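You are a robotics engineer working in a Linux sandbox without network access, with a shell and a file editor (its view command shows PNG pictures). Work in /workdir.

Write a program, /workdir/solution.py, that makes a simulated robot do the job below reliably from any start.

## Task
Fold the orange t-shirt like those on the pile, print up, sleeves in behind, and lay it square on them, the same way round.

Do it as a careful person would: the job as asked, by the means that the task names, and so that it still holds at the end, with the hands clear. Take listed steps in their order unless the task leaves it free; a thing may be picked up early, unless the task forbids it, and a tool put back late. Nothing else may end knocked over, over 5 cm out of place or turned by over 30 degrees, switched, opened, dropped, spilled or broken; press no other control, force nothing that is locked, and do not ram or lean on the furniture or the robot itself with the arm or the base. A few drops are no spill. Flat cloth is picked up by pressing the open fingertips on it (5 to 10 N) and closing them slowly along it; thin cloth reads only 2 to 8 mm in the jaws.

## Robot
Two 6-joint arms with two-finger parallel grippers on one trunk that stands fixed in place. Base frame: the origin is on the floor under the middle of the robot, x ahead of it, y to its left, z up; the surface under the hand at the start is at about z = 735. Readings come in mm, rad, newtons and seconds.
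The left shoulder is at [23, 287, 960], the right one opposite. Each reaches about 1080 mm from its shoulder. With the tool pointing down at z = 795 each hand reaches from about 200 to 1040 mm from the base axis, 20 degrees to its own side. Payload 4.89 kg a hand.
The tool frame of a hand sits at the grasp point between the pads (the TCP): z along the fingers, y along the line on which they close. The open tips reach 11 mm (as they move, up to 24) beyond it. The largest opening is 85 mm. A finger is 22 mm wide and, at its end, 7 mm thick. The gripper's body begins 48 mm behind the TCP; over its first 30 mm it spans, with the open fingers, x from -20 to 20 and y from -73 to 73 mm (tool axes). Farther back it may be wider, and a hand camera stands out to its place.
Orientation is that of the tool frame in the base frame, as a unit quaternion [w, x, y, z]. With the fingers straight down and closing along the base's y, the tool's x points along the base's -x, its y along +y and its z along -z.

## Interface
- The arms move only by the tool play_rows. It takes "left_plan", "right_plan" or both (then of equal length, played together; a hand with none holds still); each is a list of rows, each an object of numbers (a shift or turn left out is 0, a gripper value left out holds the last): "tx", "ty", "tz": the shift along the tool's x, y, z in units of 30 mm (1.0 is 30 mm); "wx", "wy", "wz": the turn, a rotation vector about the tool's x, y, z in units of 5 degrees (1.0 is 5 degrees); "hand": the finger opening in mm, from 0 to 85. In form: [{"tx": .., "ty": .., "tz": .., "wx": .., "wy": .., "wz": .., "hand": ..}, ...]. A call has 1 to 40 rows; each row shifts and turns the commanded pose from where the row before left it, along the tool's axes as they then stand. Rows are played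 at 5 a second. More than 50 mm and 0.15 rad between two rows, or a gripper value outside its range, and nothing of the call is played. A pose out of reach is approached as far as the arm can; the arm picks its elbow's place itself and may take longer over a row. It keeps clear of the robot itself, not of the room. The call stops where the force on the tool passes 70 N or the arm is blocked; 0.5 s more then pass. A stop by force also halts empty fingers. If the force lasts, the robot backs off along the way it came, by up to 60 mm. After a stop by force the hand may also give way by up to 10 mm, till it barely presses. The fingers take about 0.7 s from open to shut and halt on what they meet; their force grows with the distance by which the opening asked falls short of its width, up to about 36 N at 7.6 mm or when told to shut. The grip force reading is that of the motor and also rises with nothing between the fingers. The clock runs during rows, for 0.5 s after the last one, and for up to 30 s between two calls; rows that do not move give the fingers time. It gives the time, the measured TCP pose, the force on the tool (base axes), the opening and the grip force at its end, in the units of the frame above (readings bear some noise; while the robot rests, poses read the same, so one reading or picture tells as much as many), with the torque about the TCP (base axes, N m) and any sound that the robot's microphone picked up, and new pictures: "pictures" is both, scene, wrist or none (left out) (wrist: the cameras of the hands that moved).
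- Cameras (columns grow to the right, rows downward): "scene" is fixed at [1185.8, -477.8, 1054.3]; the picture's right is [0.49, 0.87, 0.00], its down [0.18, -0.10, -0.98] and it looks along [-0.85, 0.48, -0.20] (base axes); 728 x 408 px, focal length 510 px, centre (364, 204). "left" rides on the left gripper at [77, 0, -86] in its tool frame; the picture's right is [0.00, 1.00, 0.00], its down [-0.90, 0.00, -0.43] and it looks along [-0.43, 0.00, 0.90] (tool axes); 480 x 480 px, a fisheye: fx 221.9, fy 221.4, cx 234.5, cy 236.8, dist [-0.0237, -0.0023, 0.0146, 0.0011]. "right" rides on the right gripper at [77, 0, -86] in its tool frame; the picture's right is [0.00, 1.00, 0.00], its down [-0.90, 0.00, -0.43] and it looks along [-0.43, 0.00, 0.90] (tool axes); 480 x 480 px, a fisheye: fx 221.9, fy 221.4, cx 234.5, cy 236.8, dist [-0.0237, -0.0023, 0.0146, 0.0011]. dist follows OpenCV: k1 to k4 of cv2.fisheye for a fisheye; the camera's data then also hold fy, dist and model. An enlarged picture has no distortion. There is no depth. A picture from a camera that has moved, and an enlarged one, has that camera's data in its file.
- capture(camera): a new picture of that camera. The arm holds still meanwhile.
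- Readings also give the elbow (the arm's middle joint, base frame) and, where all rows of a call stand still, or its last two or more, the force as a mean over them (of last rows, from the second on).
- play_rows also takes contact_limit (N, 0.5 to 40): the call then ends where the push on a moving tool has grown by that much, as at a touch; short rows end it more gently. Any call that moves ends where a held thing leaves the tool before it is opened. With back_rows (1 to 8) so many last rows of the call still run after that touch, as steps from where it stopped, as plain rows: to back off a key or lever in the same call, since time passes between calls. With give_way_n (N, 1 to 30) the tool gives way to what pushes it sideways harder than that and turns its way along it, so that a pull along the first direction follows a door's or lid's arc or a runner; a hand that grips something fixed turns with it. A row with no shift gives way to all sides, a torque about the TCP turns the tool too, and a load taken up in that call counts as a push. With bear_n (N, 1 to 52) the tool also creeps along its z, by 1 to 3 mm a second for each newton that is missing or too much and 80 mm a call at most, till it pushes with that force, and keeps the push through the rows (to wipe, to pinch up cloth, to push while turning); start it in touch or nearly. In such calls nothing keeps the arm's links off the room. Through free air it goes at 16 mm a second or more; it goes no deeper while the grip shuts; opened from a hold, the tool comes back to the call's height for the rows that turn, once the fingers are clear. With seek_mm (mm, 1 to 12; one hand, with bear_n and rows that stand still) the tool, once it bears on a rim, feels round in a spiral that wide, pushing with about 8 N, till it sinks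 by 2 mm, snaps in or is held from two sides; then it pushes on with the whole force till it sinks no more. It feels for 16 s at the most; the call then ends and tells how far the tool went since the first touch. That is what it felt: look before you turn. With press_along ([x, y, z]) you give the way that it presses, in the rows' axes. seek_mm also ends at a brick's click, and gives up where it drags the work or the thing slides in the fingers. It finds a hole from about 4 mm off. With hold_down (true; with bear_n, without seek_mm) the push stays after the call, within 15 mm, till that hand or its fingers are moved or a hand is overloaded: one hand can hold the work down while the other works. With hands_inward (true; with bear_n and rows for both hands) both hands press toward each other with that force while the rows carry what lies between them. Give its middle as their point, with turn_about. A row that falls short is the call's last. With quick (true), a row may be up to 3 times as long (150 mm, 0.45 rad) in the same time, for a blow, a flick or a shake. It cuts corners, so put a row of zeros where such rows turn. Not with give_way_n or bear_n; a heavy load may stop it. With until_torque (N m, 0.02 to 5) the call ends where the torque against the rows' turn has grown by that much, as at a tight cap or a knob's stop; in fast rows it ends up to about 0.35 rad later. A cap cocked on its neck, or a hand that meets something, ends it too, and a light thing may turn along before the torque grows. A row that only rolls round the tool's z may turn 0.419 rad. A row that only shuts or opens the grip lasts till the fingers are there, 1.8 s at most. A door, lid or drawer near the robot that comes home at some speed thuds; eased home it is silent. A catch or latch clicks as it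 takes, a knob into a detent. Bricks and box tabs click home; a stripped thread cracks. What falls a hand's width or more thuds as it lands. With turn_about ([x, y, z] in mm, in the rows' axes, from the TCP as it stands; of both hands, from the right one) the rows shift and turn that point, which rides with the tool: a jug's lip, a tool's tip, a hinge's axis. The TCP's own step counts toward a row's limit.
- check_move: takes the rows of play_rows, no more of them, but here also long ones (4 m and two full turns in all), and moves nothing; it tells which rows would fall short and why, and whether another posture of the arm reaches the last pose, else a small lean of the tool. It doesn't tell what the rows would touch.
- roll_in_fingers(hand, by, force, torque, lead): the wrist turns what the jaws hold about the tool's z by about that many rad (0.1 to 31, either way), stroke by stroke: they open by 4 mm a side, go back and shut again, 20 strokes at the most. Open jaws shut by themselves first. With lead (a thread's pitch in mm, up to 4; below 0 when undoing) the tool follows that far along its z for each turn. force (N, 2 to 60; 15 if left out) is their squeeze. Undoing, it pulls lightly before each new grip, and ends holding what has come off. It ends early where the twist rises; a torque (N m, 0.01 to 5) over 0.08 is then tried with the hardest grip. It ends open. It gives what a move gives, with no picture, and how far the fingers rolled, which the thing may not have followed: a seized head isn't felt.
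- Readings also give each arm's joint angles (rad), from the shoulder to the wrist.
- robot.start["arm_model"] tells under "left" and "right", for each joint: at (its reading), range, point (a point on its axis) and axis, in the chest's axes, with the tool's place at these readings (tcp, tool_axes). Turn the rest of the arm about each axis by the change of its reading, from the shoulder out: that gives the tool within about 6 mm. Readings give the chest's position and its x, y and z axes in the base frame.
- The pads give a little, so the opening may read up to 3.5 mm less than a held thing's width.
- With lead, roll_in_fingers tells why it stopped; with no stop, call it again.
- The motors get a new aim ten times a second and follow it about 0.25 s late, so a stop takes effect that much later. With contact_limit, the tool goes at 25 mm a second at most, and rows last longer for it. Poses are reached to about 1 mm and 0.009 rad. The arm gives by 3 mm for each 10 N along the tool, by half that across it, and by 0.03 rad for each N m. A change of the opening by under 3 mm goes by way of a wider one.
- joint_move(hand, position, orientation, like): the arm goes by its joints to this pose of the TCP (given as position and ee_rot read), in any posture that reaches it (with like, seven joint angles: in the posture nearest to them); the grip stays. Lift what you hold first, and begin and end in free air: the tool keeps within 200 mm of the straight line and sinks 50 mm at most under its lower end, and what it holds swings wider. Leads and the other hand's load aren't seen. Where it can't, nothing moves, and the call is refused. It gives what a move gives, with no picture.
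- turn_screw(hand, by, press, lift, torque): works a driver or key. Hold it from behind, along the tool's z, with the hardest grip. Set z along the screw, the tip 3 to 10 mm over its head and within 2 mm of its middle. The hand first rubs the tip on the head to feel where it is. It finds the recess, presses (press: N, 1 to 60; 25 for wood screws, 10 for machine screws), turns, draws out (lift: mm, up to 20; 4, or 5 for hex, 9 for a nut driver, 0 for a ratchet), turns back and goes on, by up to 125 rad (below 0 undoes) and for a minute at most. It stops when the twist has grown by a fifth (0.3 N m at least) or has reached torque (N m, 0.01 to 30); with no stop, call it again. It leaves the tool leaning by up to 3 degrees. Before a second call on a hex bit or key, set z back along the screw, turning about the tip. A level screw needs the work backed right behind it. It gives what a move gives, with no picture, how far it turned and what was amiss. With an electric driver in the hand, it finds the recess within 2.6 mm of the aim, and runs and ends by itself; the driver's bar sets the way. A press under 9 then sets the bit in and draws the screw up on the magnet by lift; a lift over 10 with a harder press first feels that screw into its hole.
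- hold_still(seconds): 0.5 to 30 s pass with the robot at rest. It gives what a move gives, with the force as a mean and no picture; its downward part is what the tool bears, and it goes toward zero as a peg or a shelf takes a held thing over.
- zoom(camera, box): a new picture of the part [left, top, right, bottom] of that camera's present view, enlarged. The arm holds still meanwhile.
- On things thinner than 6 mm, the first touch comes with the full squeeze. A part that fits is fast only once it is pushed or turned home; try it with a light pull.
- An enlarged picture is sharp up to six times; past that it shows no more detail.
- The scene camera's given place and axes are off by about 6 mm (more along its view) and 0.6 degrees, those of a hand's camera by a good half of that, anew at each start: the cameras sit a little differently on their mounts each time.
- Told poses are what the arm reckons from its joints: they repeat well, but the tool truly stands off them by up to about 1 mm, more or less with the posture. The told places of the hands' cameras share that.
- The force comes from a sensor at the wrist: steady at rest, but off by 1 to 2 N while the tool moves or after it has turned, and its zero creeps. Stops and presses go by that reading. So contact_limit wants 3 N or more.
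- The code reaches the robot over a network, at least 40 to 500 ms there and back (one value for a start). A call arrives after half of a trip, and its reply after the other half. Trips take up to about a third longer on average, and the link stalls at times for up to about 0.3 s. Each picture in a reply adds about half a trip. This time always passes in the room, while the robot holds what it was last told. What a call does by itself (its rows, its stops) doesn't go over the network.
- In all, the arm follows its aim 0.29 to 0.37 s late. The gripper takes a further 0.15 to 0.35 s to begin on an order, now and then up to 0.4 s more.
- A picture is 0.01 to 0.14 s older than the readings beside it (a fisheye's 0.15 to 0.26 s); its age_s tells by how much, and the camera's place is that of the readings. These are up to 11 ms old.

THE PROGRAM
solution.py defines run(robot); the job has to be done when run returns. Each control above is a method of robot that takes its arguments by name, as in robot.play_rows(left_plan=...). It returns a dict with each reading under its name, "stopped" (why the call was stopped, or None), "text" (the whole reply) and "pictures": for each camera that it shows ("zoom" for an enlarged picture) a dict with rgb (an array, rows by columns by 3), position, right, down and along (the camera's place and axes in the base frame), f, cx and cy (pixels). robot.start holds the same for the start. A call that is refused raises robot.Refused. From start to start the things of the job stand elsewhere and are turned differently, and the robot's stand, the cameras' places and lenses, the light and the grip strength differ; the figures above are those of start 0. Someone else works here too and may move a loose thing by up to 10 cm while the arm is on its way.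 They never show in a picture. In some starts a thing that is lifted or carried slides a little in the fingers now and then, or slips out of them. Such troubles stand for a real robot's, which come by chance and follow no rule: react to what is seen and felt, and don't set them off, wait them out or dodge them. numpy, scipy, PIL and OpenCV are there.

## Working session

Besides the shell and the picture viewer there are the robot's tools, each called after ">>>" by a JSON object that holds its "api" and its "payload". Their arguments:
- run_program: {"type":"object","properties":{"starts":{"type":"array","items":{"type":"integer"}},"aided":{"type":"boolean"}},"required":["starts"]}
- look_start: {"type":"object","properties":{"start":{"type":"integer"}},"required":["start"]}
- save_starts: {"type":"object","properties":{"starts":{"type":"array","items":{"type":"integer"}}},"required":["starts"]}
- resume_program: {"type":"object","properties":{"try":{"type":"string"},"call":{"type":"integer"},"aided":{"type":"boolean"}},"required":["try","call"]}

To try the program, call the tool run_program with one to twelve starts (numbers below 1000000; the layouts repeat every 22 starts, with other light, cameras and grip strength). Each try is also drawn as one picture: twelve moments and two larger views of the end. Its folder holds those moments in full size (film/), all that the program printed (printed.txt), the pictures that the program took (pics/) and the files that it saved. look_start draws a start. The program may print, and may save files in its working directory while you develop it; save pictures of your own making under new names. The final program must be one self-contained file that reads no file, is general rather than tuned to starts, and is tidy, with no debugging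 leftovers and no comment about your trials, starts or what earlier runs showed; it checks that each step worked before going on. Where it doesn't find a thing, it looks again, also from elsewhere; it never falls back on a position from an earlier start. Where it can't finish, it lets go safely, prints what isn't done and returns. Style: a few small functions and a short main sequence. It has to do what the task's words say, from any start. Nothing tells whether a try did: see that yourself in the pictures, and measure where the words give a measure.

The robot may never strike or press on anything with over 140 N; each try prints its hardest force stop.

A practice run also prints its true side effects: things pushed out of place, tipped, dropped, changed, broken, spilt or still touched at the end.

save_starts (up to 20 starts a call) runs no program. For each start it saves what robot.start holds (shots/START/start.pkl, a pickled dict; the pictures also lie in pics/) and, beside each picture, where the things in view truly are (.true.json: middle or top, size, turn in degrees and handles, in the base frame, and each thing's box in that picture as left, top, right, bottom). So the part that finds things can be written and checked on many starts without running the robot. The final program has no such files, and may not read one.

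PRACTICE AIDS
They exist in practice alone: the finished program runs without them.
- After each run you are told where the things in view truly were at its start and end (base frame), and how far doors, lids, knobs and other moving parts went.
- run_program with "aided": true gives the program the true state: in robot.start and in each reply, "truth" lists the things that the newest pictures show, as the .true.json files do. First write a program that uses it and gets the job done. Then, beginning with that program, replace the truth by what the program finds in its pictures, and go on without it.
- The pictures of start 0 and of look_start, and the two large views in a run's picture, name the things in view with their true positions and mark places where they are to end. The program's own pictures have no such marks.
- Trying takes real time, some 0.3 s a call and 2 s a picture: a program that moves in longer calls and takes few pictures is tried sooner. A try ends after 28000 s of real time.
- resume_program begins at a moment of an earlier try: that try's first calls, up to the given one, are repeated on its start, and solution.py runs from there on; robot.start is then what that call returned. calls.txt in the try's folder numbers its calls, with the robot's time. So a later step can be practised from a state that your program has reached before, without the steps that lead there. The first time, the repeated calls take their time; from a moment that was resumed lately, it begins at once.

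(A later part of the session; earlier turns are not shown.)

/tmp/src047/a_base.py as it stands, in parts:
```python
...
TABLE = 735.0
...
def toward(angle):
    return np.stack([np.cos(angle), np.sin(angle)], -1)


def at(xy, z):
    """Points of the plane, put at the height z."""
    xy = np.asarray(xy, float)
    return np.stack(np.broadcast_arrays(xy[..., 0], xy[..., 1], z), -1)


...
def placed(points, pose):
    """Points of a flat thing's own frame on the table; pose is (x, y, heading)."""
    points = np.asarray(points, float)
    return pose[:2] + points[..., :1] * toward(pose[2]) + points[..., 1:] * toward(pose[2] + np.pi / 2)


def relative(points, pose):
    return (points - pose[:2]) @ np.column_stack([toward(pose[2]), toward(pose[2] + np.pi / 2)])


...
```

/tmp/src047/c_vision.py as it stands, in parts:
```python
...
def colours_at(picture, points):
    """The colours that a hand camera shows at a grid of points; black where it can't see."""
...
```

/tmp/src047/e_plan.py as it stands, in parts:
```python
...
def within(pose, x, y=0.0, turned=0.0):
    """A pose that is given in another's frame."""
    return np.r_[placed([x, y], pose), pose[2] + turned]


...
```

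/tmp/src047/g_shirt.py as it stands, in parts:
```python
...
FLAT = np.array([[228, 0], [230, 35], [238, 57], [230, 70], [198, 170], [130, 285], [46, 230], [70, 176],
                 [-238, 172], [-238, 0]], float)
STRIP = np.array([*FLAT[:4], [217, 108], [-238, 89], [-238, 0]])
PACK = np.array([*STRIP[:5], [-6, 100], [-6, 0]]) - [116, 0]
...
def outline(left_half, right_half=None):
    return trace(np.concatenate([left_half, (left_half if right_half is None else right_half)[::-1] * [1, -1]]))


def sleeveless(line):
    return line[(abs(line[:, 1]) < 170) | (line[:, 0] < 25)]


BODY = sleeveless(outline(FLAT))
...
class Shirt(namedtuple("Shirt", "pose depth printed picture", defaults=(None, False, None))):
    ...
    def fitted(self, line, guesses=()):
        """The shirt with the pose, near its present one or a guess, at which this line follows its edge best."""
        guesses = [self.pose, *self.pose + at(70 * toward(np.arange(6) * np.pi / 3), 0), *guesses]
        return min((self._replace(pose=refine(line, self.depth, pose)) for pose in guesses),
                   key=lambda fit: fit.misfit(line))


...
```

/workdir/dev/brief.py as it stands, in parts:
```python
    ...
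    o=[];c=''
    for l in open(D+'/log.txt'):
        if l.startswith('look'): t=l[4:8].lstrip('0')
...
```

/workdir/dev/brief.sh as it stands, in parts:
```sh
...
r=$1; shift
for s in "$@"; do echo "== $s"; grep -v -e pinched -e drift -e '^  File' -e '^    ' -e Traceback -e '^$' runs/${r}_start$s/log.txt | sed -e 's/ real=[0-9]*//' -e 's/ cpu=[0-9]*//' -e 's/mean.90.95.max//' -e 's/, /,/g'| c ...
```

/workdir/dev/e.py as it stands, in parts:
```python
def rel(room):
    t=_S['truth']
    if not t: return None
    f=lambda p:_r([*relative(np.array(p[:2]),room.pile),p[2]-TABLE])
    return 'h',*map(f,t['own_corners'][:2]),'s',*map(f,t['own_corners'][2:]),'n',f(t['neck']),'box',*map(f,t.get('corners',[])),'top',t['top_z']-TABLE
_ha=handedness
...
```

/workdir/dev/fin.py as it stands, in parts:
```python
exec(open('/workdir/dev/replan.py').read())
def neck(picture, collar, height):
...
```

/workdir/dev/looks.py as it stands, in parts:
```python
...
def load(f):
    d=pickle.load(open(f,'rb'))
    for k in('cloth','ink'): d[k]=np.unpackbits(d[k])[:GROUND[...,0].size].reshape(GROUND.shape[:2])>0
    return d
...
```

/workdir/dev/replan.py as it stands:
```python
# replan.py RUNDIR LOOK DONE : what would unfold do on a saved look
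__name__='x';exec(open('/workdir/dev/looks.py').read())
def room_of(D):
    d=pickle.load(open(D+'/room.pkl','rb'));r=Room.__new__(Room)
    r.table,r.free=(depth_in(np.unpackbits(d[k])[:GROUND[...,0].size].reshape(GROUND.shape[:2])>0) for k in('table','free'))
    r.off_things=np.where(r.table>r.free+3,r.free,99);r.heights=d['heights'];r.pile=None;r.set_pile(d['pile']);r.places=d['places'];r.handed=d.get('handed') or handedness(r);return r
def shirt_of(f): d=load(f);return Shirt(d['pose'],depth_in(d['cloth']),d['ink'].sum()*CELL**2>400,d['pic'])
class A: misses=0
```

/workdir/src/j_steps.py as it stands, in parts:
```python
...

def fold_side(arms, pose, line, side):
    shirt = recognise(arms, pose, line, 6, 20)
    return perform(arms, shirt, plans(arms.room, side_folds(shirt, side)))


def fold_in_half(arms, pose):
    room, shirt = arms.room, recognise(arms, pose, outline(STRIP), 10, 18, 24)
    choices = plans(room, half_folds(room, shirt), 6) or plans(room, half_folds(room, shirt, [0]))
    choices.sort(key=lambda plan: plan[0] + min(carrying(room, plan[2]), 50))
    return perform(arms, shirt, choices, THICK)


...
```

View /workdir/v/a.png

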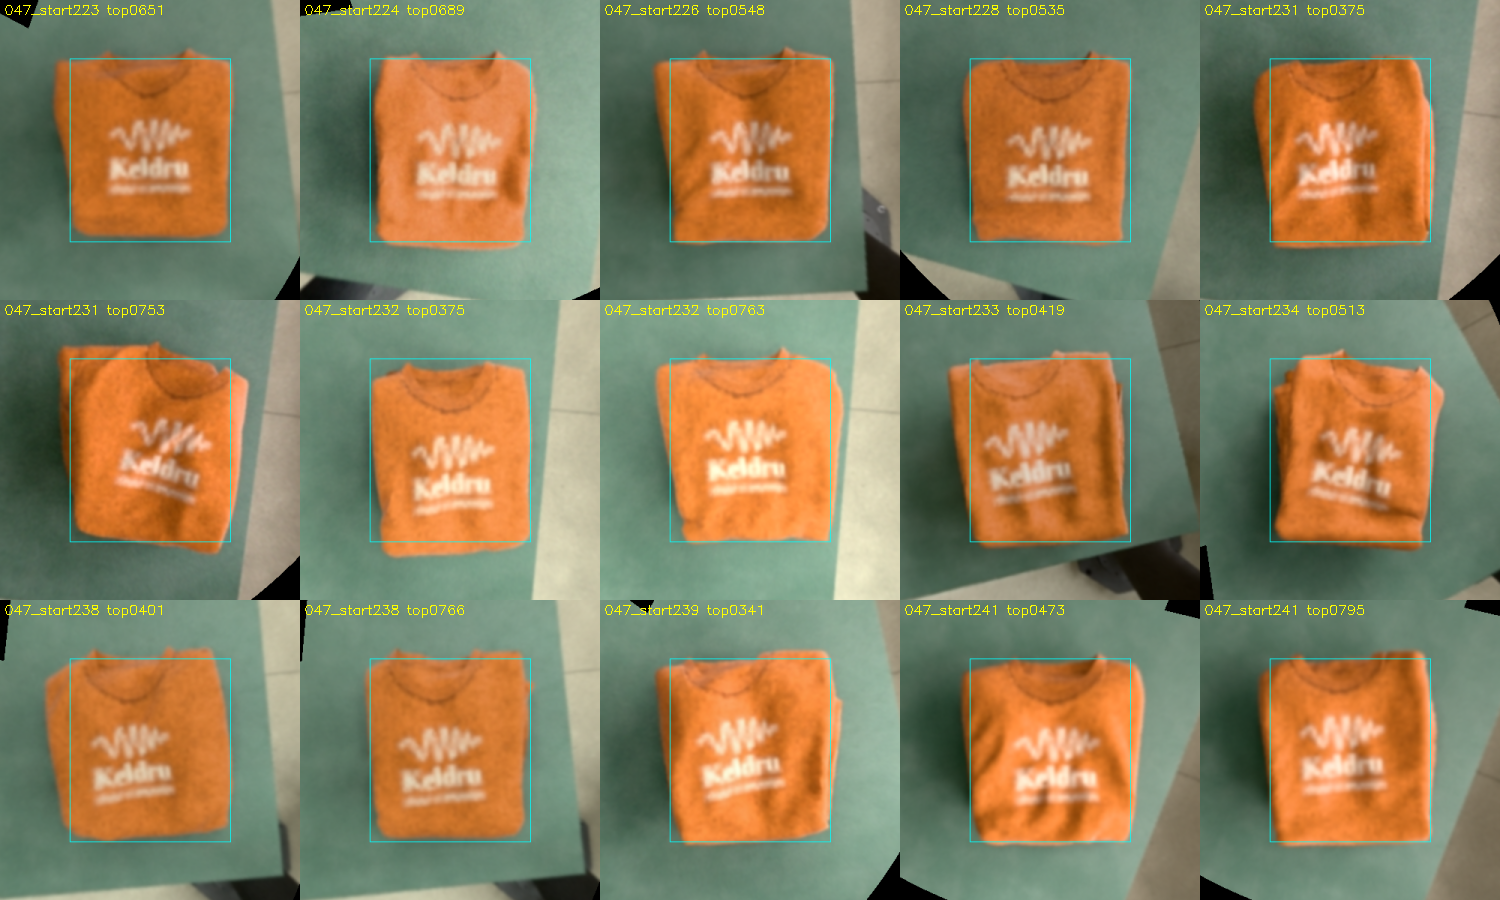

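```bash
cd /workdir; cat > /tmp/p2.py <<'E'
__name__='x';exec(open('/workdir/dev/replan.py').read())
import re
def upright(f,line,x0,half,z,k=1.25):
    d=load(f);s=shirt_of(f).fitted(line);pose=within(s.pose,x0)
    G=np.moveaxis(np.mgrid[half[0]:-half[0]:-k,half[1]:-half[1]:-k],0,-1)
    im=np.uint8(np.moveaxis(colours_at(d['pic'],at(placed(G,pose),TABLE+z)),0,-1))[...,::-1].copy()
    px=lambda p:tuple(int(v) for v in ((np.array(half)-relative(np.asarray(p)[:2],pose))/k)[::-1])
    if d['truth']:
        for t,p in zip('hhssn',d['truth']['own_corners']+[d['truth']['neck']]): cv2.putText(im,t,tuple(np.add(px(p),[-4,4]).tolist()),0,.45,(255,255,0))
    for p in placed(line,s.pose): cv2.circle(im,px(p),0,(255,255,255))
    for h,w in d.get('ways',{}).items(): cv2.line(im,px(w[0]),px(w[0,:2]+27*toward(w[0,3])),(255,0,0) if h=='left' else (0,0,160),2)
    cv2.putText(im,f.split('start')[1].replace('/look',' ')[:-4],(2,12),0,.45,(0,255,255));return im
def chain(D):
    out=[];cur=[];look=None
    for l in open(D+'/log.txt'):
        if l.startswith('look'): look=D+'/'+l[:8]+'.pkl'
        m=re.match(r'  (\w+) t=',l)
        if m:
            if m[1]=='unfold': cur=[]
            else: cur.append((m[1],look))
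        if l.startswith('FINAL'): out.append(cur);cur=[]
    return list(zip(out,sorted(glob.glob(D+'/top*.png'))))
if len(sys.argv)>2:
  rows=[]
  for a in sys.argv[2:]:
    st,i=(a+':0').split(':')[:2];c,top=chain(f'/workdir/runs/{sys.argv[1]}_start{st}')[int(i)]
    F=lambda n:[f for m,f in c if m==n]
    ims=[upright(F('fold_side')[0],BODY,0,(280,280),5,2),upright(F('fold_side')[-1],sleeveless(outline(STRIP,FLAT)),0,(280,250),6,2),upright(F('fold_in_half')[-1],outline(STRIP),0,(280,160),10,2),upright(F('deliver')[-1],outline(PACK),0,(175,160),15),cv2.resize(cv2.imread(top)[25:375,40:360][:,::-1],(256,280))]
    rows.append(np.hstack(ims))
  cv2.imwrite('/workdir/v/a.png',np.vstack(rows))
E
python3 /tmp/p2.py 047 231 231:1 233 234 238 239; grep -A4 "deliver t" runs/047*/log.txt | grep -E "deliver|drift|pinched|reach" | cut -c15-200 | sed 's/\/log.txt.//' | tr '\n' ' ' | sed 's/\([0-9]*\)  deliver/\n\1/g; s/ [0-9]*    */ /g; s/, /,/g; s/cpu=[0-9]* //g'
```

```text
223 t=614 cost=5.2 to [651,-234,-51] l[846,102] tilt [0,41] r[813,-44] tilt [28,38] drift [-4 12] drift [-6  4] pinched [6.4,3.8] reach x [156,-77] 
224 t=601 cost=8.9 to [698,23,-35] l[693,92] tilt [0,29] r[648,-51] tilt [15,32] pinched [6.8,4.8] 
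224 t=650 cost=7.4 to [476,-275,9] r[675,133] tilt [0,30] l[590,9] tilt [40,55] drift [-4 -6] pinched [6.5,6.8] reach x [146,-77] 
226 t=510 cost=0.7 to [513,-27,-49] r[678,150] tilt [15,42] l[820,199] tilt [15,42] pinched [4.3,7.8] reach x [180,-77] 
228 t=494 cost=2.6 to [465,192,16] r[652,328] tilt [15,43] l[798,360] tilt [15,26] drift [10  0] pinched [5.5,4.8] reach x [154,-77] 
231 t=329 cost=10.2 to [538,-401,-37] l[741,-46] tilt [0,45] r[761,-195] tilt [28,42] pinched [7.6,7.6] reach x [131,-77] 
231 t=712 cost=3.6 to [538,-401,-37] l[706,-76] tilt [15,44] r[848,-123] tilt [15,19] pinched [2.7,7.1] reach x [150,77] 
232 t=287 cost=32.2 to [777,4,-34] l[793,31] tilt [15,32] r[837,-112] tilt [0,29] drift [-6  6] pinched [7.1,7.1] 
232 t=331 cost=20.5 to [829,-371,5] r[744,107] tilt [0,44] l[665,-20] tilt [40,57] drift [8 4] drift [  0 -10] pinched [6.7,6.7] reach x [87,-77] 
232 t=676 cost=32.8 to [730,99,-72] l[778,66] tilt [0,29] r[815,-79] tilt [15,31] pinched [7.1,6.7] 
232 t=721 cost=18.9 to [829,-370,5] r[769,198] tilt [15,46] l[628,148] tilt [40,57] drift [10  4] pinched [6.3,5.2] reach x [85,-77] 
233 t=386 cost=1.2 to [467,-138,-58] l[804,-12] tilt [0,41] r[659,-52] tilt [15,43] drift [12  8] drift [10  4] pinched [5.9,6.8] reach x [159,77] 
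234 t=476 cost=0.8 to [566,-183,-75] l[811,85] tilt [0,41] r[693,-7] tilt [15,30] pinched [6.1,6.1] reach x [168,77] 
238 t=359 cost=3.6 to [555,-110,-50] r[883,32] tilt [15,43] l[901,182] tilt [15,58] pinched [3.2,7.5] reach x [147,77] 
238 t=724 cost=3.3 to [555,-110,-51] r[886,25] tilt [15,43] l[908,173] tilt [15,57] drift [4 8] pinched [7.2,6.8] reach x [159,77] 
239 t=301 cost=7.4 to [615,-384,-57] l[773,-35] tilt [0,43] r[816,-179] tilt [28,39] pinched [4.8,5.7] reach x [121,-77] 
241 t=383 cost=13.1 to [769,60,-72] l[771,57] tilt [0,29] r[803,-89] tilt [15,31] pinched [6.8,5.9] 
241 t=434 cost=5.7 to [841,-331,21] r[823,148] tilt [15,44] l[678,110] tilt [40,55] drift [2 8] pinched [4.0,4.7] reach x [138,-77] 
241 t=761 cost=2.7 to [841,-330,21] r[814,-68] tilt [0,42] l[804,82] tilt [28,49] pinched [6.5,6.5] reach x [143,-77] 
```

View /workdir/v/a.png

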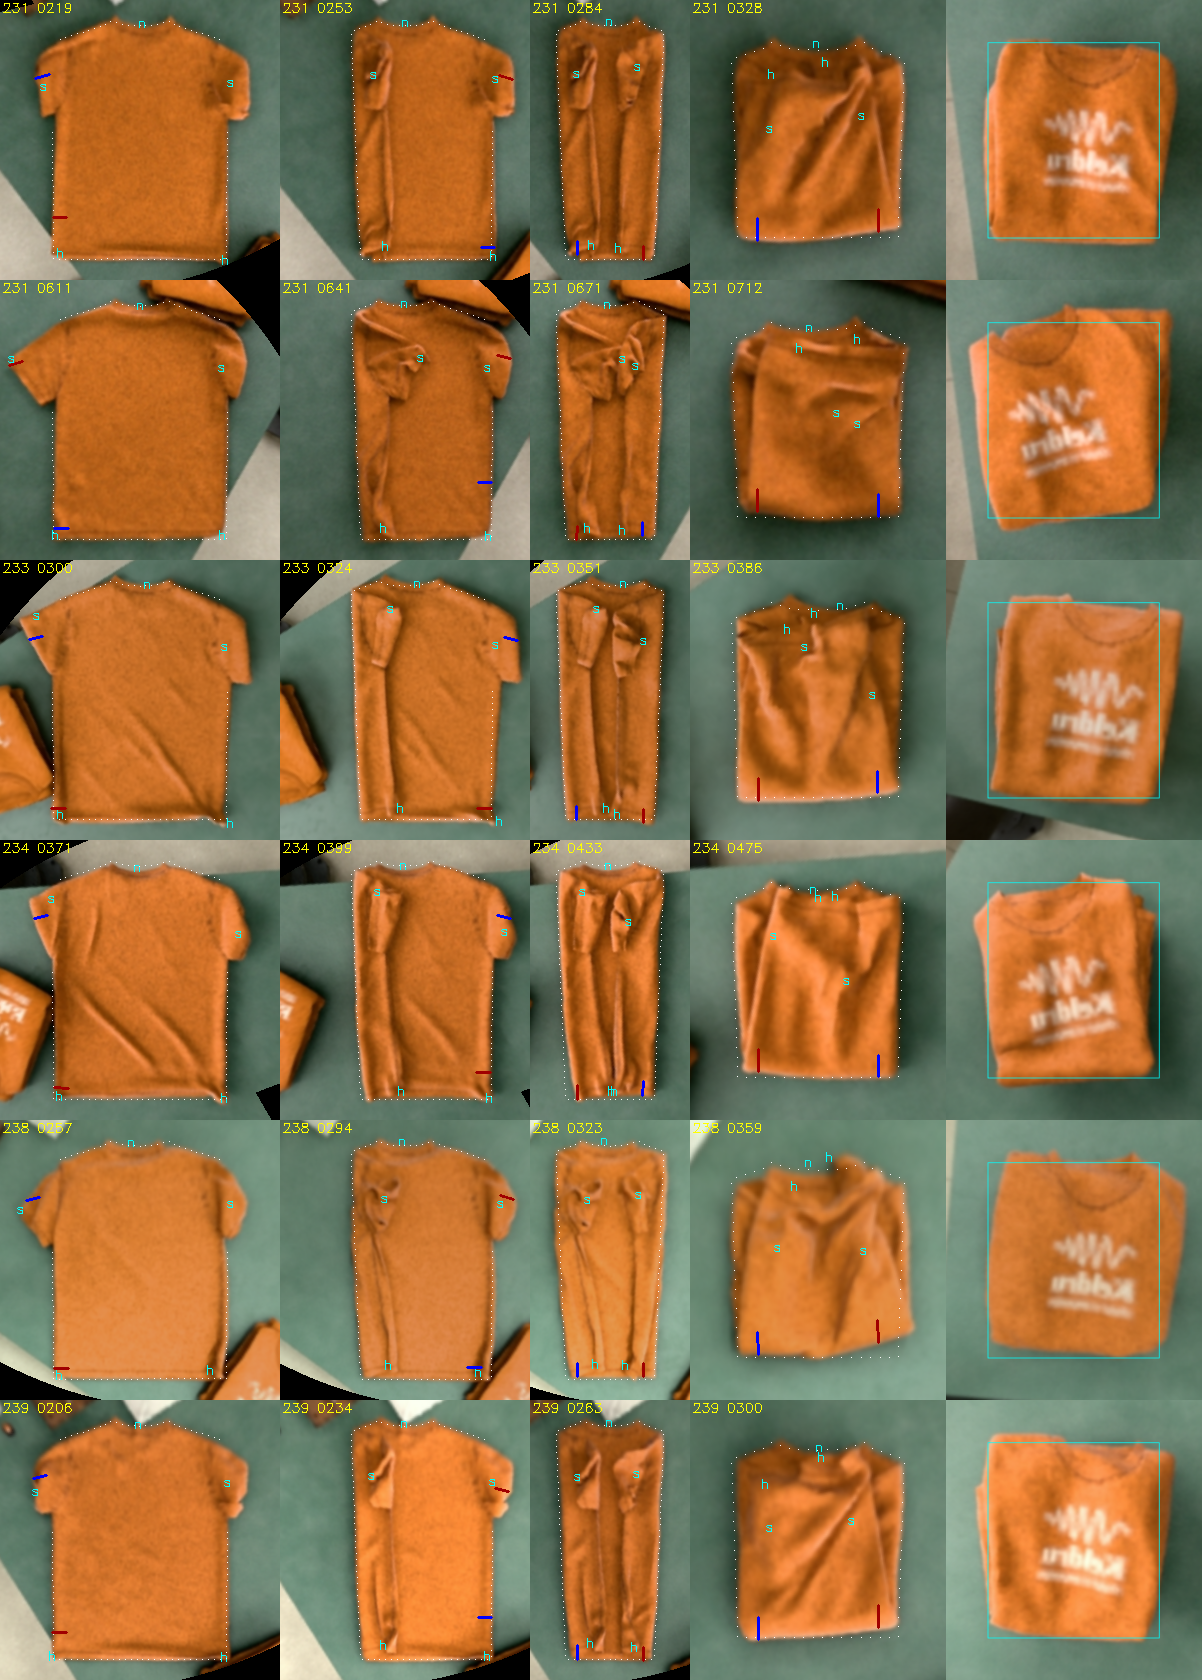

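```bash
cd /workdir; wc -l src/*.py; cat src/i_fold.py
```

```text
  157 src/a_base.py
  112 src/b_arms.py
  112 src/c_vision.py
   76 src/d_room.py
  232 src/e_plan.py
  171 src/f_act.py
  121 src/g_shirt.py
  102 src/h_spread.py
   69 src/i_fold.py
  159 src/j_steps.py
 1311 total
# ---------------------------------------------------------------- ways to fold the shirt

CREASE = np.array([[219.0, 120.0], [-238.0, 90.0]])


def side_folds(shirt, side):
    """Turn one side of the shirt, with its sleeve, over onto its back."""
    crease = between(*placed(CREASE * [1, side], shirt.pose)[::-side])
    for (x, y), low in product(((108, 266), (85, 252)), (-216, -185, -155, -125)):
        ways = [folding(shirt.hold(x, y * side, 105 * side), crease, 26, 0.85, 1.4),
                folding(shirt.hold(low, 168 * side, 90 * side), crease, 18, 0.65, 0.9)]
        yield Option((108 - x) / 10 + (low + 216) / 20, ways, shirt.pose)


def half_folds(room, shirt, spots=(66, -66)):
    """Turn the hem up behind the collar."""
    holds = [shirt.hold(-238, y, 180, THICK) for y in spots]
    hem = relative(np.mean(holds, 0)[:2], shirt.pose)[0] - THICK.bite
    crease = within(shirt.pose, (hem + 214) / 2, 0, np.pi)
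    for pull in (0, 70, 110, 150, 195, 245):
        pack = within(shirt.pose, 112 - pull)
        yield Option(pull / 100 + hemmed_in(room, pack, -40), [folding(hold, crease, 34, 0.6, 1.3, pull) for hold in holds],
                     pack)


def hemmed_in(room, pack, least):
    return 5 * crowding(value_at(room.open, placed(outline(PACK), pack)).min(), least, 50)


def fold_edge(pack):
    return [pack.hold(PACK[-1, 0], y, 180, THICK) for y in (75, -75)]


def carries(room, pack, steps=21):
    """Hang the pack from its fold as far out over the pile's collars as the hands get, and draw it onto the pile."""
    holds = fold_edge(pack)
    source = np.r_[between(*holds)[:2], pack.pose[2] + np.pi]
    beyond = np.array([[280, 255, 0.2, 1], [280, 218, 0.2, 1], [172, 208, 0.35, 1],
                       [99, 165, 0.5, 0.8], [51, 105, 0.6, 0.8], [0, 63, 0.7, 0.8]])
    above = np.array([[160, 240, 1.2, 1.1], [160, 222, 1.2, 1.1], [135, 210, 1.1, 1.1],
                      [90, 182, 1.0, 1], [42, 130, 0.9, 1], [0, 63, 0.8, 1]])
    lingering = [4, 1, 1, 1, 1, 1]
    for share in np.linspace(0, 1, steps)**0.7:
        descent = np.repeat(beyond + share * (above - beyond), lingering, 0)
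        for ways in laying(holds, source, within(room.pile, -101 - 9 * share**2, 0, np.pi), True, descent, 1.03):
            yield Option(40 * share**4, ways, room.pile)


def carrying(room, pose):
    """What it costs to carry a pack from there to the pile."""
    return effort(room, carries(room, Shirt(pose), 6))


def tows(room, pack):
    """Tow the pack by its fold, along an arc, to where it can be taken up for the pile."""
    holds, options = fold_edge(pack), []
    for spin, length, skid in product(np.linspace(-1.8, 1.8, 13), (70, 130, 200, 280), range(-180, 181, 60)):
        poses = [pack.pose]
        for turning in (1, 1, 1, 1, 1, 0):
            poses.append(within(poses[-1], -length / 6, turning * skid / 5, turning * spin / 5))
        cost = abs(spin) + length / 200 + 250 * spin**2 / length + abs(skid) / 20
        if abs(wrap(poses[-1][2] - room.pile[2])) > 0.6:
            cost += max(hemmed_in(room, pose, 0) for pose in poses[2:])
            options.append(Option(cost, dragging(holds, pack.pose, poses, 0.5), poses[-1]))
    for option in sorted(options, key=first):
        if effort(room, [option]) < np.inf:
            yield option._replace(cost=option.cost + carrying(room, option.outcome))
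```

```bash
cd /workdir; cat src/f_act.py src/j_steps.py
```

```text
# ---------------------------------------------------------------- looking

SURVEY = np.array([[-0.9, 0.05, 1.05, 1.1, 1.571, 0], [-0.35, 0.55, 0.6, 1.0, 1.571, 0],
                   [0.2, 0.0, 1.1, 1.1, 1.571, 0], [-0.2, -0.35, 1.4, 1.15, 1.571, 0]])


def view(arms, spot, height):
    """A picture of a spot on the table, from as nearly above it as a camera gets."""
    for back, hand in product(range(0, 900, 40), sorted(HANDS, key=lambda hand: norm(homeward(hand, spot)))):
        home = unit(homeward(hand, spot))
        x, z = unit(at(height * home, -back)), unit(at(-back * home, -height))
        axes = np.column_stack([x, np.cross(z, x), z])
        q = joints_for(hand, at(spot + back * home, TABLE + height) - axes @ CAMERA, axes)
        if in_range(q):
            arms.travel({hand: q})
            return arms.picture(hand)
    raise Setback("no camera gets there")


def survey(arms):
    """Look over the whole table, find the pile and tell roughly where the shirt lies."""
    pictures = []
    for q in SURVEY + [0.07 * arms.misses, 0, 0, 0, 0, 0]:
        arms.travel(dict.fromkeys(HANDS, q))
        pictures += [arms.picture(hand) for hand in HANDS]
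    room = arms.room = Room(pictures)
    if not room.cloth.any():
        raise Miss("no shirts are in sight")
    middle = GROUND[room.cloth].mean(0)
    cloth, ink = cloth_in(min(pictures, key=lambda picture: norm(picture["position"][:2] - middle)), 34)
    look_at_pile(arms, find_pile(cloth & (depth_in(room.cloth) > -40), ink)[0][:2])
    loose = room.cloth & (room.off_pile > 20)
    return at(GROUND[loose].mean(0) if loose.any() else middle, 0)


def look_at_pile(arms, spot):
    for height in (370, 480, 420):
        cloth, ink = cloth_in(view(arms, spot, height), 34)
        pose, misfit = find_pile(cloth & (norm(GROUND - spot) < 300), ink)
        if misfit < 6:
            return arms.room.set_pile(pose)
        if misfit < np.inf:
            spot = pose[:2]
    raise Miss("the pile is not to be made out")


def look_at_shirt(arms, pose, height, thickness):
    """The shirt, which is expected at about this pose; None if it lies nowhere beside the pile."""
    room, spot, shirt = arms.room, pose[:2], None
    for _ in range(3):
        picture = view(arms, spot, height)
        colours = colours_at(picture, at(GROUND, TABLE + thickness))
        if is_table(colours)[room.off_pile < -30].mean() > 0.03:
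            look_at_pile(arms, room.pile[:2])
        cloth, ink = cloth_in(picture, thickness)
        cloth &= room.beside_pile(picture, GROUND) & (room.table > -40) & (room.off_things > 0)
        cloth = largest(ndimage.binary_opening(cloth, iterations=3))
        if cloth.sum() * CELL**2 < 9000:
            spot, height = (spot + GROUND[(room.open > 0) & (norm(GROUND) < 1100)].mean(0)) / 2, 580
            continue
        shirt = Shirt(pose, depth_in(cloth), (ink & cloth).sum() * CELL**2 > 400, picture)
        if colours.any(0)[ndimage.binary_dilation(cloth, iterations=2)].all():
            break
        spot, height = np.array(cv2.minEnclosingCircle(np.float32(GROUND[cloth]))[0]), height + 40
    return shirt


def check_stack(arms):
    """Make sure that the shirt lies smooth and square on the pile, with print and collar in the middle."""
    pile = arms.room.pile
    picture = view(arms, pile[:2], 400)
    cloth, ink = cloth_in(picture, 55)
    cloth = largest(cloth & (norm(GROUND - pile[:2]) < 300))
    points, marks = relative(GROUND[cloth], pile), relative(GROUND[ink & cloth], pile)
    if len(marks) * CELL**2 < 2500 or (abs(marks.mean(0) - [-24, 0]) > [22, 16]).any():
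        raise Setback("the print is not in the middle")
    if (abs(points) > FOLDED / 2 + 26).any() or abs(points - marks.mean(0))[:, 1].max() > FOLDED[1] / 2 + 27:
        raise Setback("the shirt sticks out over the pile")
    if not shows_neckline(picture, within(pile, 114), 62):
        raise Setback("the collar is not in the middle")
    plain = (abs(relative(GROUND, within(pile, -25))) < 76).all(-1) & (depth_in(ink) < -8)
    if rumpling(picture, plain, 62) > 0.19:
        raise Setback("the shirt is not smooth")


# ---------------------------------------------------------------- handling the cloth

PRESS = 7.0


def drift(room, picture, depth, spot, height):
    """How far the cloth's edge near a spot lies from where the map has it."""
    near = GROUND[norm(GROUND - spot) < 55]
    colours = colours_at(picture, at(near[None], TABLE + height))[:, 0]
    orange, table = is_orange(colours) & room.beside_pile(picture, near), is_table(colours)
    shifts = np.mgrid[-24:25:2, -24:25:2].reshape(2, -1).T
    expected = value_at(np.float32(depth > 0), near - shifts[:, None])
    misfit = (expected * table + (1 - expected) * orange).mean(1) + 0.002 * norm(shifts)
    if misfit.min() > 0.25:
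        raise Miss("the shirt is no longer where it was")
    return shifts[misfit.argmin()]


def pinch(arms, paths, shirt, grip):
    """Press the open fingertips down astride the edge and close them; the inner one keeps its place on the cloth."""
    follow = grip.opening / 2 - 4
    arms.travel({hand: joints_for(hand, path.tcps[0] + 55 * UP, path.axes[0]) for hand, path in paths.items()})
    landing, outward = {}, {}
    for hand, path in paths.items():
        stop, axes = path.way[0], path.axes[0]
        outward[hand] = at(unit(axes[:2, 1] * dot(axes[:2, 1], toward(stop[3]))), 0)
        edge = stop[:2] + grip.bite * toward(stop[3])
        off = drift(arms.room, arms.picture(hand), shirt.depth, edge, grip.thickness) if stop[2] == 0 else (0, 0)
        landing[hand] = path.tcps[0] + at(off, 11 * abs(axes[2, 0])) + follow * outward[hand]
    rest = {hand: arms.push(hand) for hand in paths}
    arms.shift({hand: landing[hand] + 22 * UP - arms.pose(hand)[0] for hand in paths}, speed=60, opening=grip.opening)
    arms.shift(dict.fromkeys(paths, (0.75 * grip.thickness - 25) * UP), contact_limit=12)
    for _ in range(12):
        pushes = {hand: arms.push(hand) - rest[hand] for hand in paths}
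        if all(abs(push - PRESS) < 3 for push in pushes.values()):
            break
        arms.shift({hand: 0.4 * (push - PRESS) * UP for hand, push in pushes.items()})
    rows = {}
    for hand in paths:
        here, axes = arms.pose(hand)
        shut = here - follow * outward[hand]
        rows[hand] = rows_along((here, axes), [shut, shut, shut + 10 * UP], [axes] * 3, [5, 3, 1])
        for row, width in zip(rows[hand], np.linspace(0.8 * grip.opening, 0, 5)):
            row["hand"] = float(width)
    arms.play(rows)
    if not all(map(arms.holds, paths)):
        raise Miss("the fingers caught no cloth")


def lead(arms, paths, speed):
    """Take the hands along their paths, going on from the next stop where an arm falls short; tell if they arrived."""
    stop = 1
    for _ in range(3):
        if arms.move({hand: (path.tcps[stop:], path.axes[stop:]) for hand, path in paths.items()}, speed=speed):
            return True
        gaps = sum(norm(path.tcps[stop:] - arms.pose(hand)[0]) for hand, path in paths.items())
        if arms.state["stopped"] or gaps.argmin() == len(gaps) - 1:
            return gaps[-1] < 40
        stop += 1 + gaps.argmin()
    return False


def perform(arms, shirt, choices, grip=THIN, speed=220):
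    """Pinch the shirt, lead it along the easiest of the plans and let go; tell where it should now lie."""
    if not choices:
        raise Setback("the hands can't get there")
    _, paths, outcome = choices[2 * arms.misses % len(choices)]
    try:
        pinch(arms, paths, shirt, grip)
        if not lead(arms, paths, speed) or not all(map(arms.holds, paths)):
            raise Setback("the shirt slipped or the hands were stopped")
    finally:
        let_go(arms, paths)
    return outcome


def let_go(arms, hands):
    """Open the fingers and draw them out of the cloth; what they still hold high up is lowered first."""
    middle = np.mean([arms.pose(hand)[0] for hand in hands], 0)
    holding = {hand: arms.pose(hand)[0] for hand in hands if arms.holds(hand) and middle[2] > TABLE + 150}
    if holding:
        arms.shift({hand: at((middle - here)[:2] * 0.4, TABLE + 130 - here[2]) for hand, here in holding.items()})
    arms.set_fingers(hands, 38)
    arms.shift({hand: 8 * UP - 45 * arms.pose(hand)[1][:, 2] for hand in hands})


# ---------------------------------------------------------------- the steps of the job

# Seconds after which no more spreading is tried, and that a new attempt takes at the least.
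PATIENCE, ATTEMPT = 3200, 450


def persist(step, arms, *arguments):
    """Carry out a step; where something is missed, look again and have another go."""
    for arms.misses in range(4):
        try:
            return step(arms, *arguments)
        except Miss as miss:
            reason = str(miss)
            print("Looking again:", reason)
    raise Setback(reason)


def make_out(shirt):
    """The edges by which the shirt can be spread, each with the shirt at the pose that this edge tells."""
    hem = find_hem(shirt)
    top = find_yoke(hem or shirt) or not hem and find_shoulders(shirt)
    if top and shows_neckline(top.picture, within(top.pose, 226), 5) and not hem:
        top = top._replace(printed=True)
    return [(edge, fit) for edge, fit in ((HEM, hem), (SHOULDERS, top)) if fit]


def ready_to_fold(room, shirt, leeway):
    chest = (abs(relative(GROUND, within(shirt.pose, 95))) < [105, 120]).all(-1)
    if (shirt.printed or shirt.depth_at([[110, side * (200 - 2 * leeway)] for side in (1, -1)]).min() < 0
            or shirt.misfit(YOKE) > 5.5 + leeway / 4 or np.percentile(shirt.misfits(BODY), 95) > 12 + leeway
            or rumpling(shirt.picture, chest, 5) > 0.11 + 0.013 * leeway):
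        return False
    folds = side_folds(shirt, 1), side_folds(shirt, -1), half_folds(room, Shirt(within(shirt.pose, -5)))
    return all(plans(room, options, 1) for options in folds)


def spreads_in_a_row(done):
    return len(list(takewhile(lambda name: name in (SHOULDERS.name, HEM.name), done[::-1])))


def moves(room, shirt, edges, done):
    """What would bring the shirt nearer to lying flat, the most direct first, as (name, options)."""
    if spreads_in_a_row(done) < 8:
        for edge, fit in edges[::-1] if done[-1:] == [HEM.name] else edges:
            yield edge.name, spreads(room, fit, edge, room.places, fit.printed)
    for edge, fit in edges[:1]:
        sleeves = [(sleeve, side * room.handed) for sleeve, side in fit.sleeves()]
        for sleeve, side in sleeves if edge is HEM and done[-2:] != ["stretch"] * 2 else ():
            yield "stretch", stretches(room, *[sleeve, shirt.ends(sleeve)[0]][::side])
        yield "trail", trails(room, sleeves[::(-1)**done.count("trail")])
    if shirt and done[-1:] == ["trail"]:
        near = shirt.ends(within(shirt.pose, -2000))[0]
        ends = shirt.ends(near)
        yield "stretch", stretches(room, *sorted([near, ends[0]], key=lambda end: -end[1]))
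        yield "trail", trails(room, [(end, room.handed) for end in ends])
    elif shirt and done:
        ends = shirt.likely_sleeves()
        ends.insert(0, ends.pop(done.count("stretch") % 3 == 2))
        yield "trail", trails(room, [(end, room.handed) for end in ends])
    if shirt:
        yield "trail", trails(room, [(end, -1) for end in shirt.ends(shirt.points().mean(0))])
    on_pile = np.roll([[70, 65, 1], [-80, 0, np.pi], [0, 0, 0], [70, -65, -1]], -len(done), 0)
    yield "lift", trails(room, [(within(room.pile, *hold), 1) for hold in on_pile])


def unfold(arms, pose, done):
    """Make the next move toward a flat shirt; tell the shirt's pose and the move's name, or None if it is flat."""
    room, shirt = arms.room, look_at_shirt(arms, pose, 500, 5)
    if not room.places:
        room.places = folding_places(room)
        room.handed = handedness(room)
    edges = make_out(shirt) if shirt and done[-1:] != ["trail"] else []
    if done and len(edges) == 2:
        body = edges[0][1].fitted(BODY)
        if ready_to_fold(room, body, np.clip(3 * spreads_in_a_row(done) - 2, 0, 10)):
            return body.pose, None
    for name, options in moves(room, shirt, edges, done):
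        choices = plans(room, options)
        if choices:
            return perform(arms, shirt, choices), name
    raise Setback("the hands can't get at the shirt")


def lay_flat(arms, pose):
    """Get the shirt lying flat and print down where the hands can fold it."""
    done = []
    while arms.state["time"] < PATIENCE:
        pose, name = persist(unfold, arms, pose, done)
        if not name:
            return pose
        done.append(name)
    raise Setback("the shirt won't lie flat")


def recognise(arms, pose, line, thickness, tolerance, overhang=np.inf):
    """The shirt, which the step before should have left with this outline."""
    shirt = look_at_shirt(arms, pose, 460, thickness)
    shirt = shirt and shirt.fitted(line)
    if not shirt or np.percentile(shirt.misfits(line), 90) > tolerance or shirt.overhang(line) > overhang:
        raise Setback("the shirt doesn't lie as it should")
    return shirt


def fold_side(arms, pose, line, side):
    shirt = recognise(arms, pose, line, 6, 20)
    return perform(arms, shirt, plans(arms.room, side_folds(shirt, side)))


def fold_in_half(arms, pose):
    room, shirt = arms.room, recognise(arms, pose, outline(STRIP), 10, 18, 24)
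    choices = plans(room, half_folds(room, shirt), 6) or plans(room, half_folds(room, shirt, [0]))
    choices.sort(key=lambda plan: plan[0] + min(carrying(room, plan[2]), 50))
    return perform(arms, shirt, choices, THICK)


def deliver(arms, pose, may_tow):
    """Carry the pack to the pile, or else tow it to where it can be carried from; tell where it then lies."""
    room = arms.room
    look_at_pile(arms, room.pile[:2])
    pack = recognise(arms, pose, outline(PACK), 15, 18, 24)
    choices = plans(room, carries(room, pack))
    cost = choices[0][0] if choices else np.inf
    if may_tow and cost > 15:
        choices = [plan for plan in plans(room, tows(room, pack)) if plan[0] < cost - 5] or choices
    return perform(arms, pack, choices, THICK, 150)


def fold_and_stack(arms, pose):
    pose = lay_flat(arms, pose)
    pose = persist(fold_side, arms, pose, BODY, 1)
    pose = persist(fold_side, arms, pose, sleeveless(outline(STRIP, FLAT)), -1)
    pose = persist(fold_in_half, arms, pose)
    for may_turn in (True, True, False):
        pose = persist(deliver, arms, pose, may_turn)
        if pose is arms.room.pile:
            return check_stack(arms)


def do_job(arms):
    pose = persist(survey, arms)
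    for _ in range(20):
        try:
            return fold_and_stack(arms, pose)
        except Setback as setback:
            if arms.state["time"] > PATIENCE - ATTEMPT:
                raise
            print("Starting over:", setback)
            pose = arms.room.places[0][1] if arms.room.places else persist(survey, arms)
    raise Setback("too many tries went wrong")


def run(robot):
    arms = Arms(robot)
    try:
        do_job(arms)
        print("The shirt lies folded on the pile.")
    except (Setback, robot.Refused) as reason:
        print("Not done: the shirt is not folded neatly on the pile;", reason)
        let_go(arms, HANDS)
```

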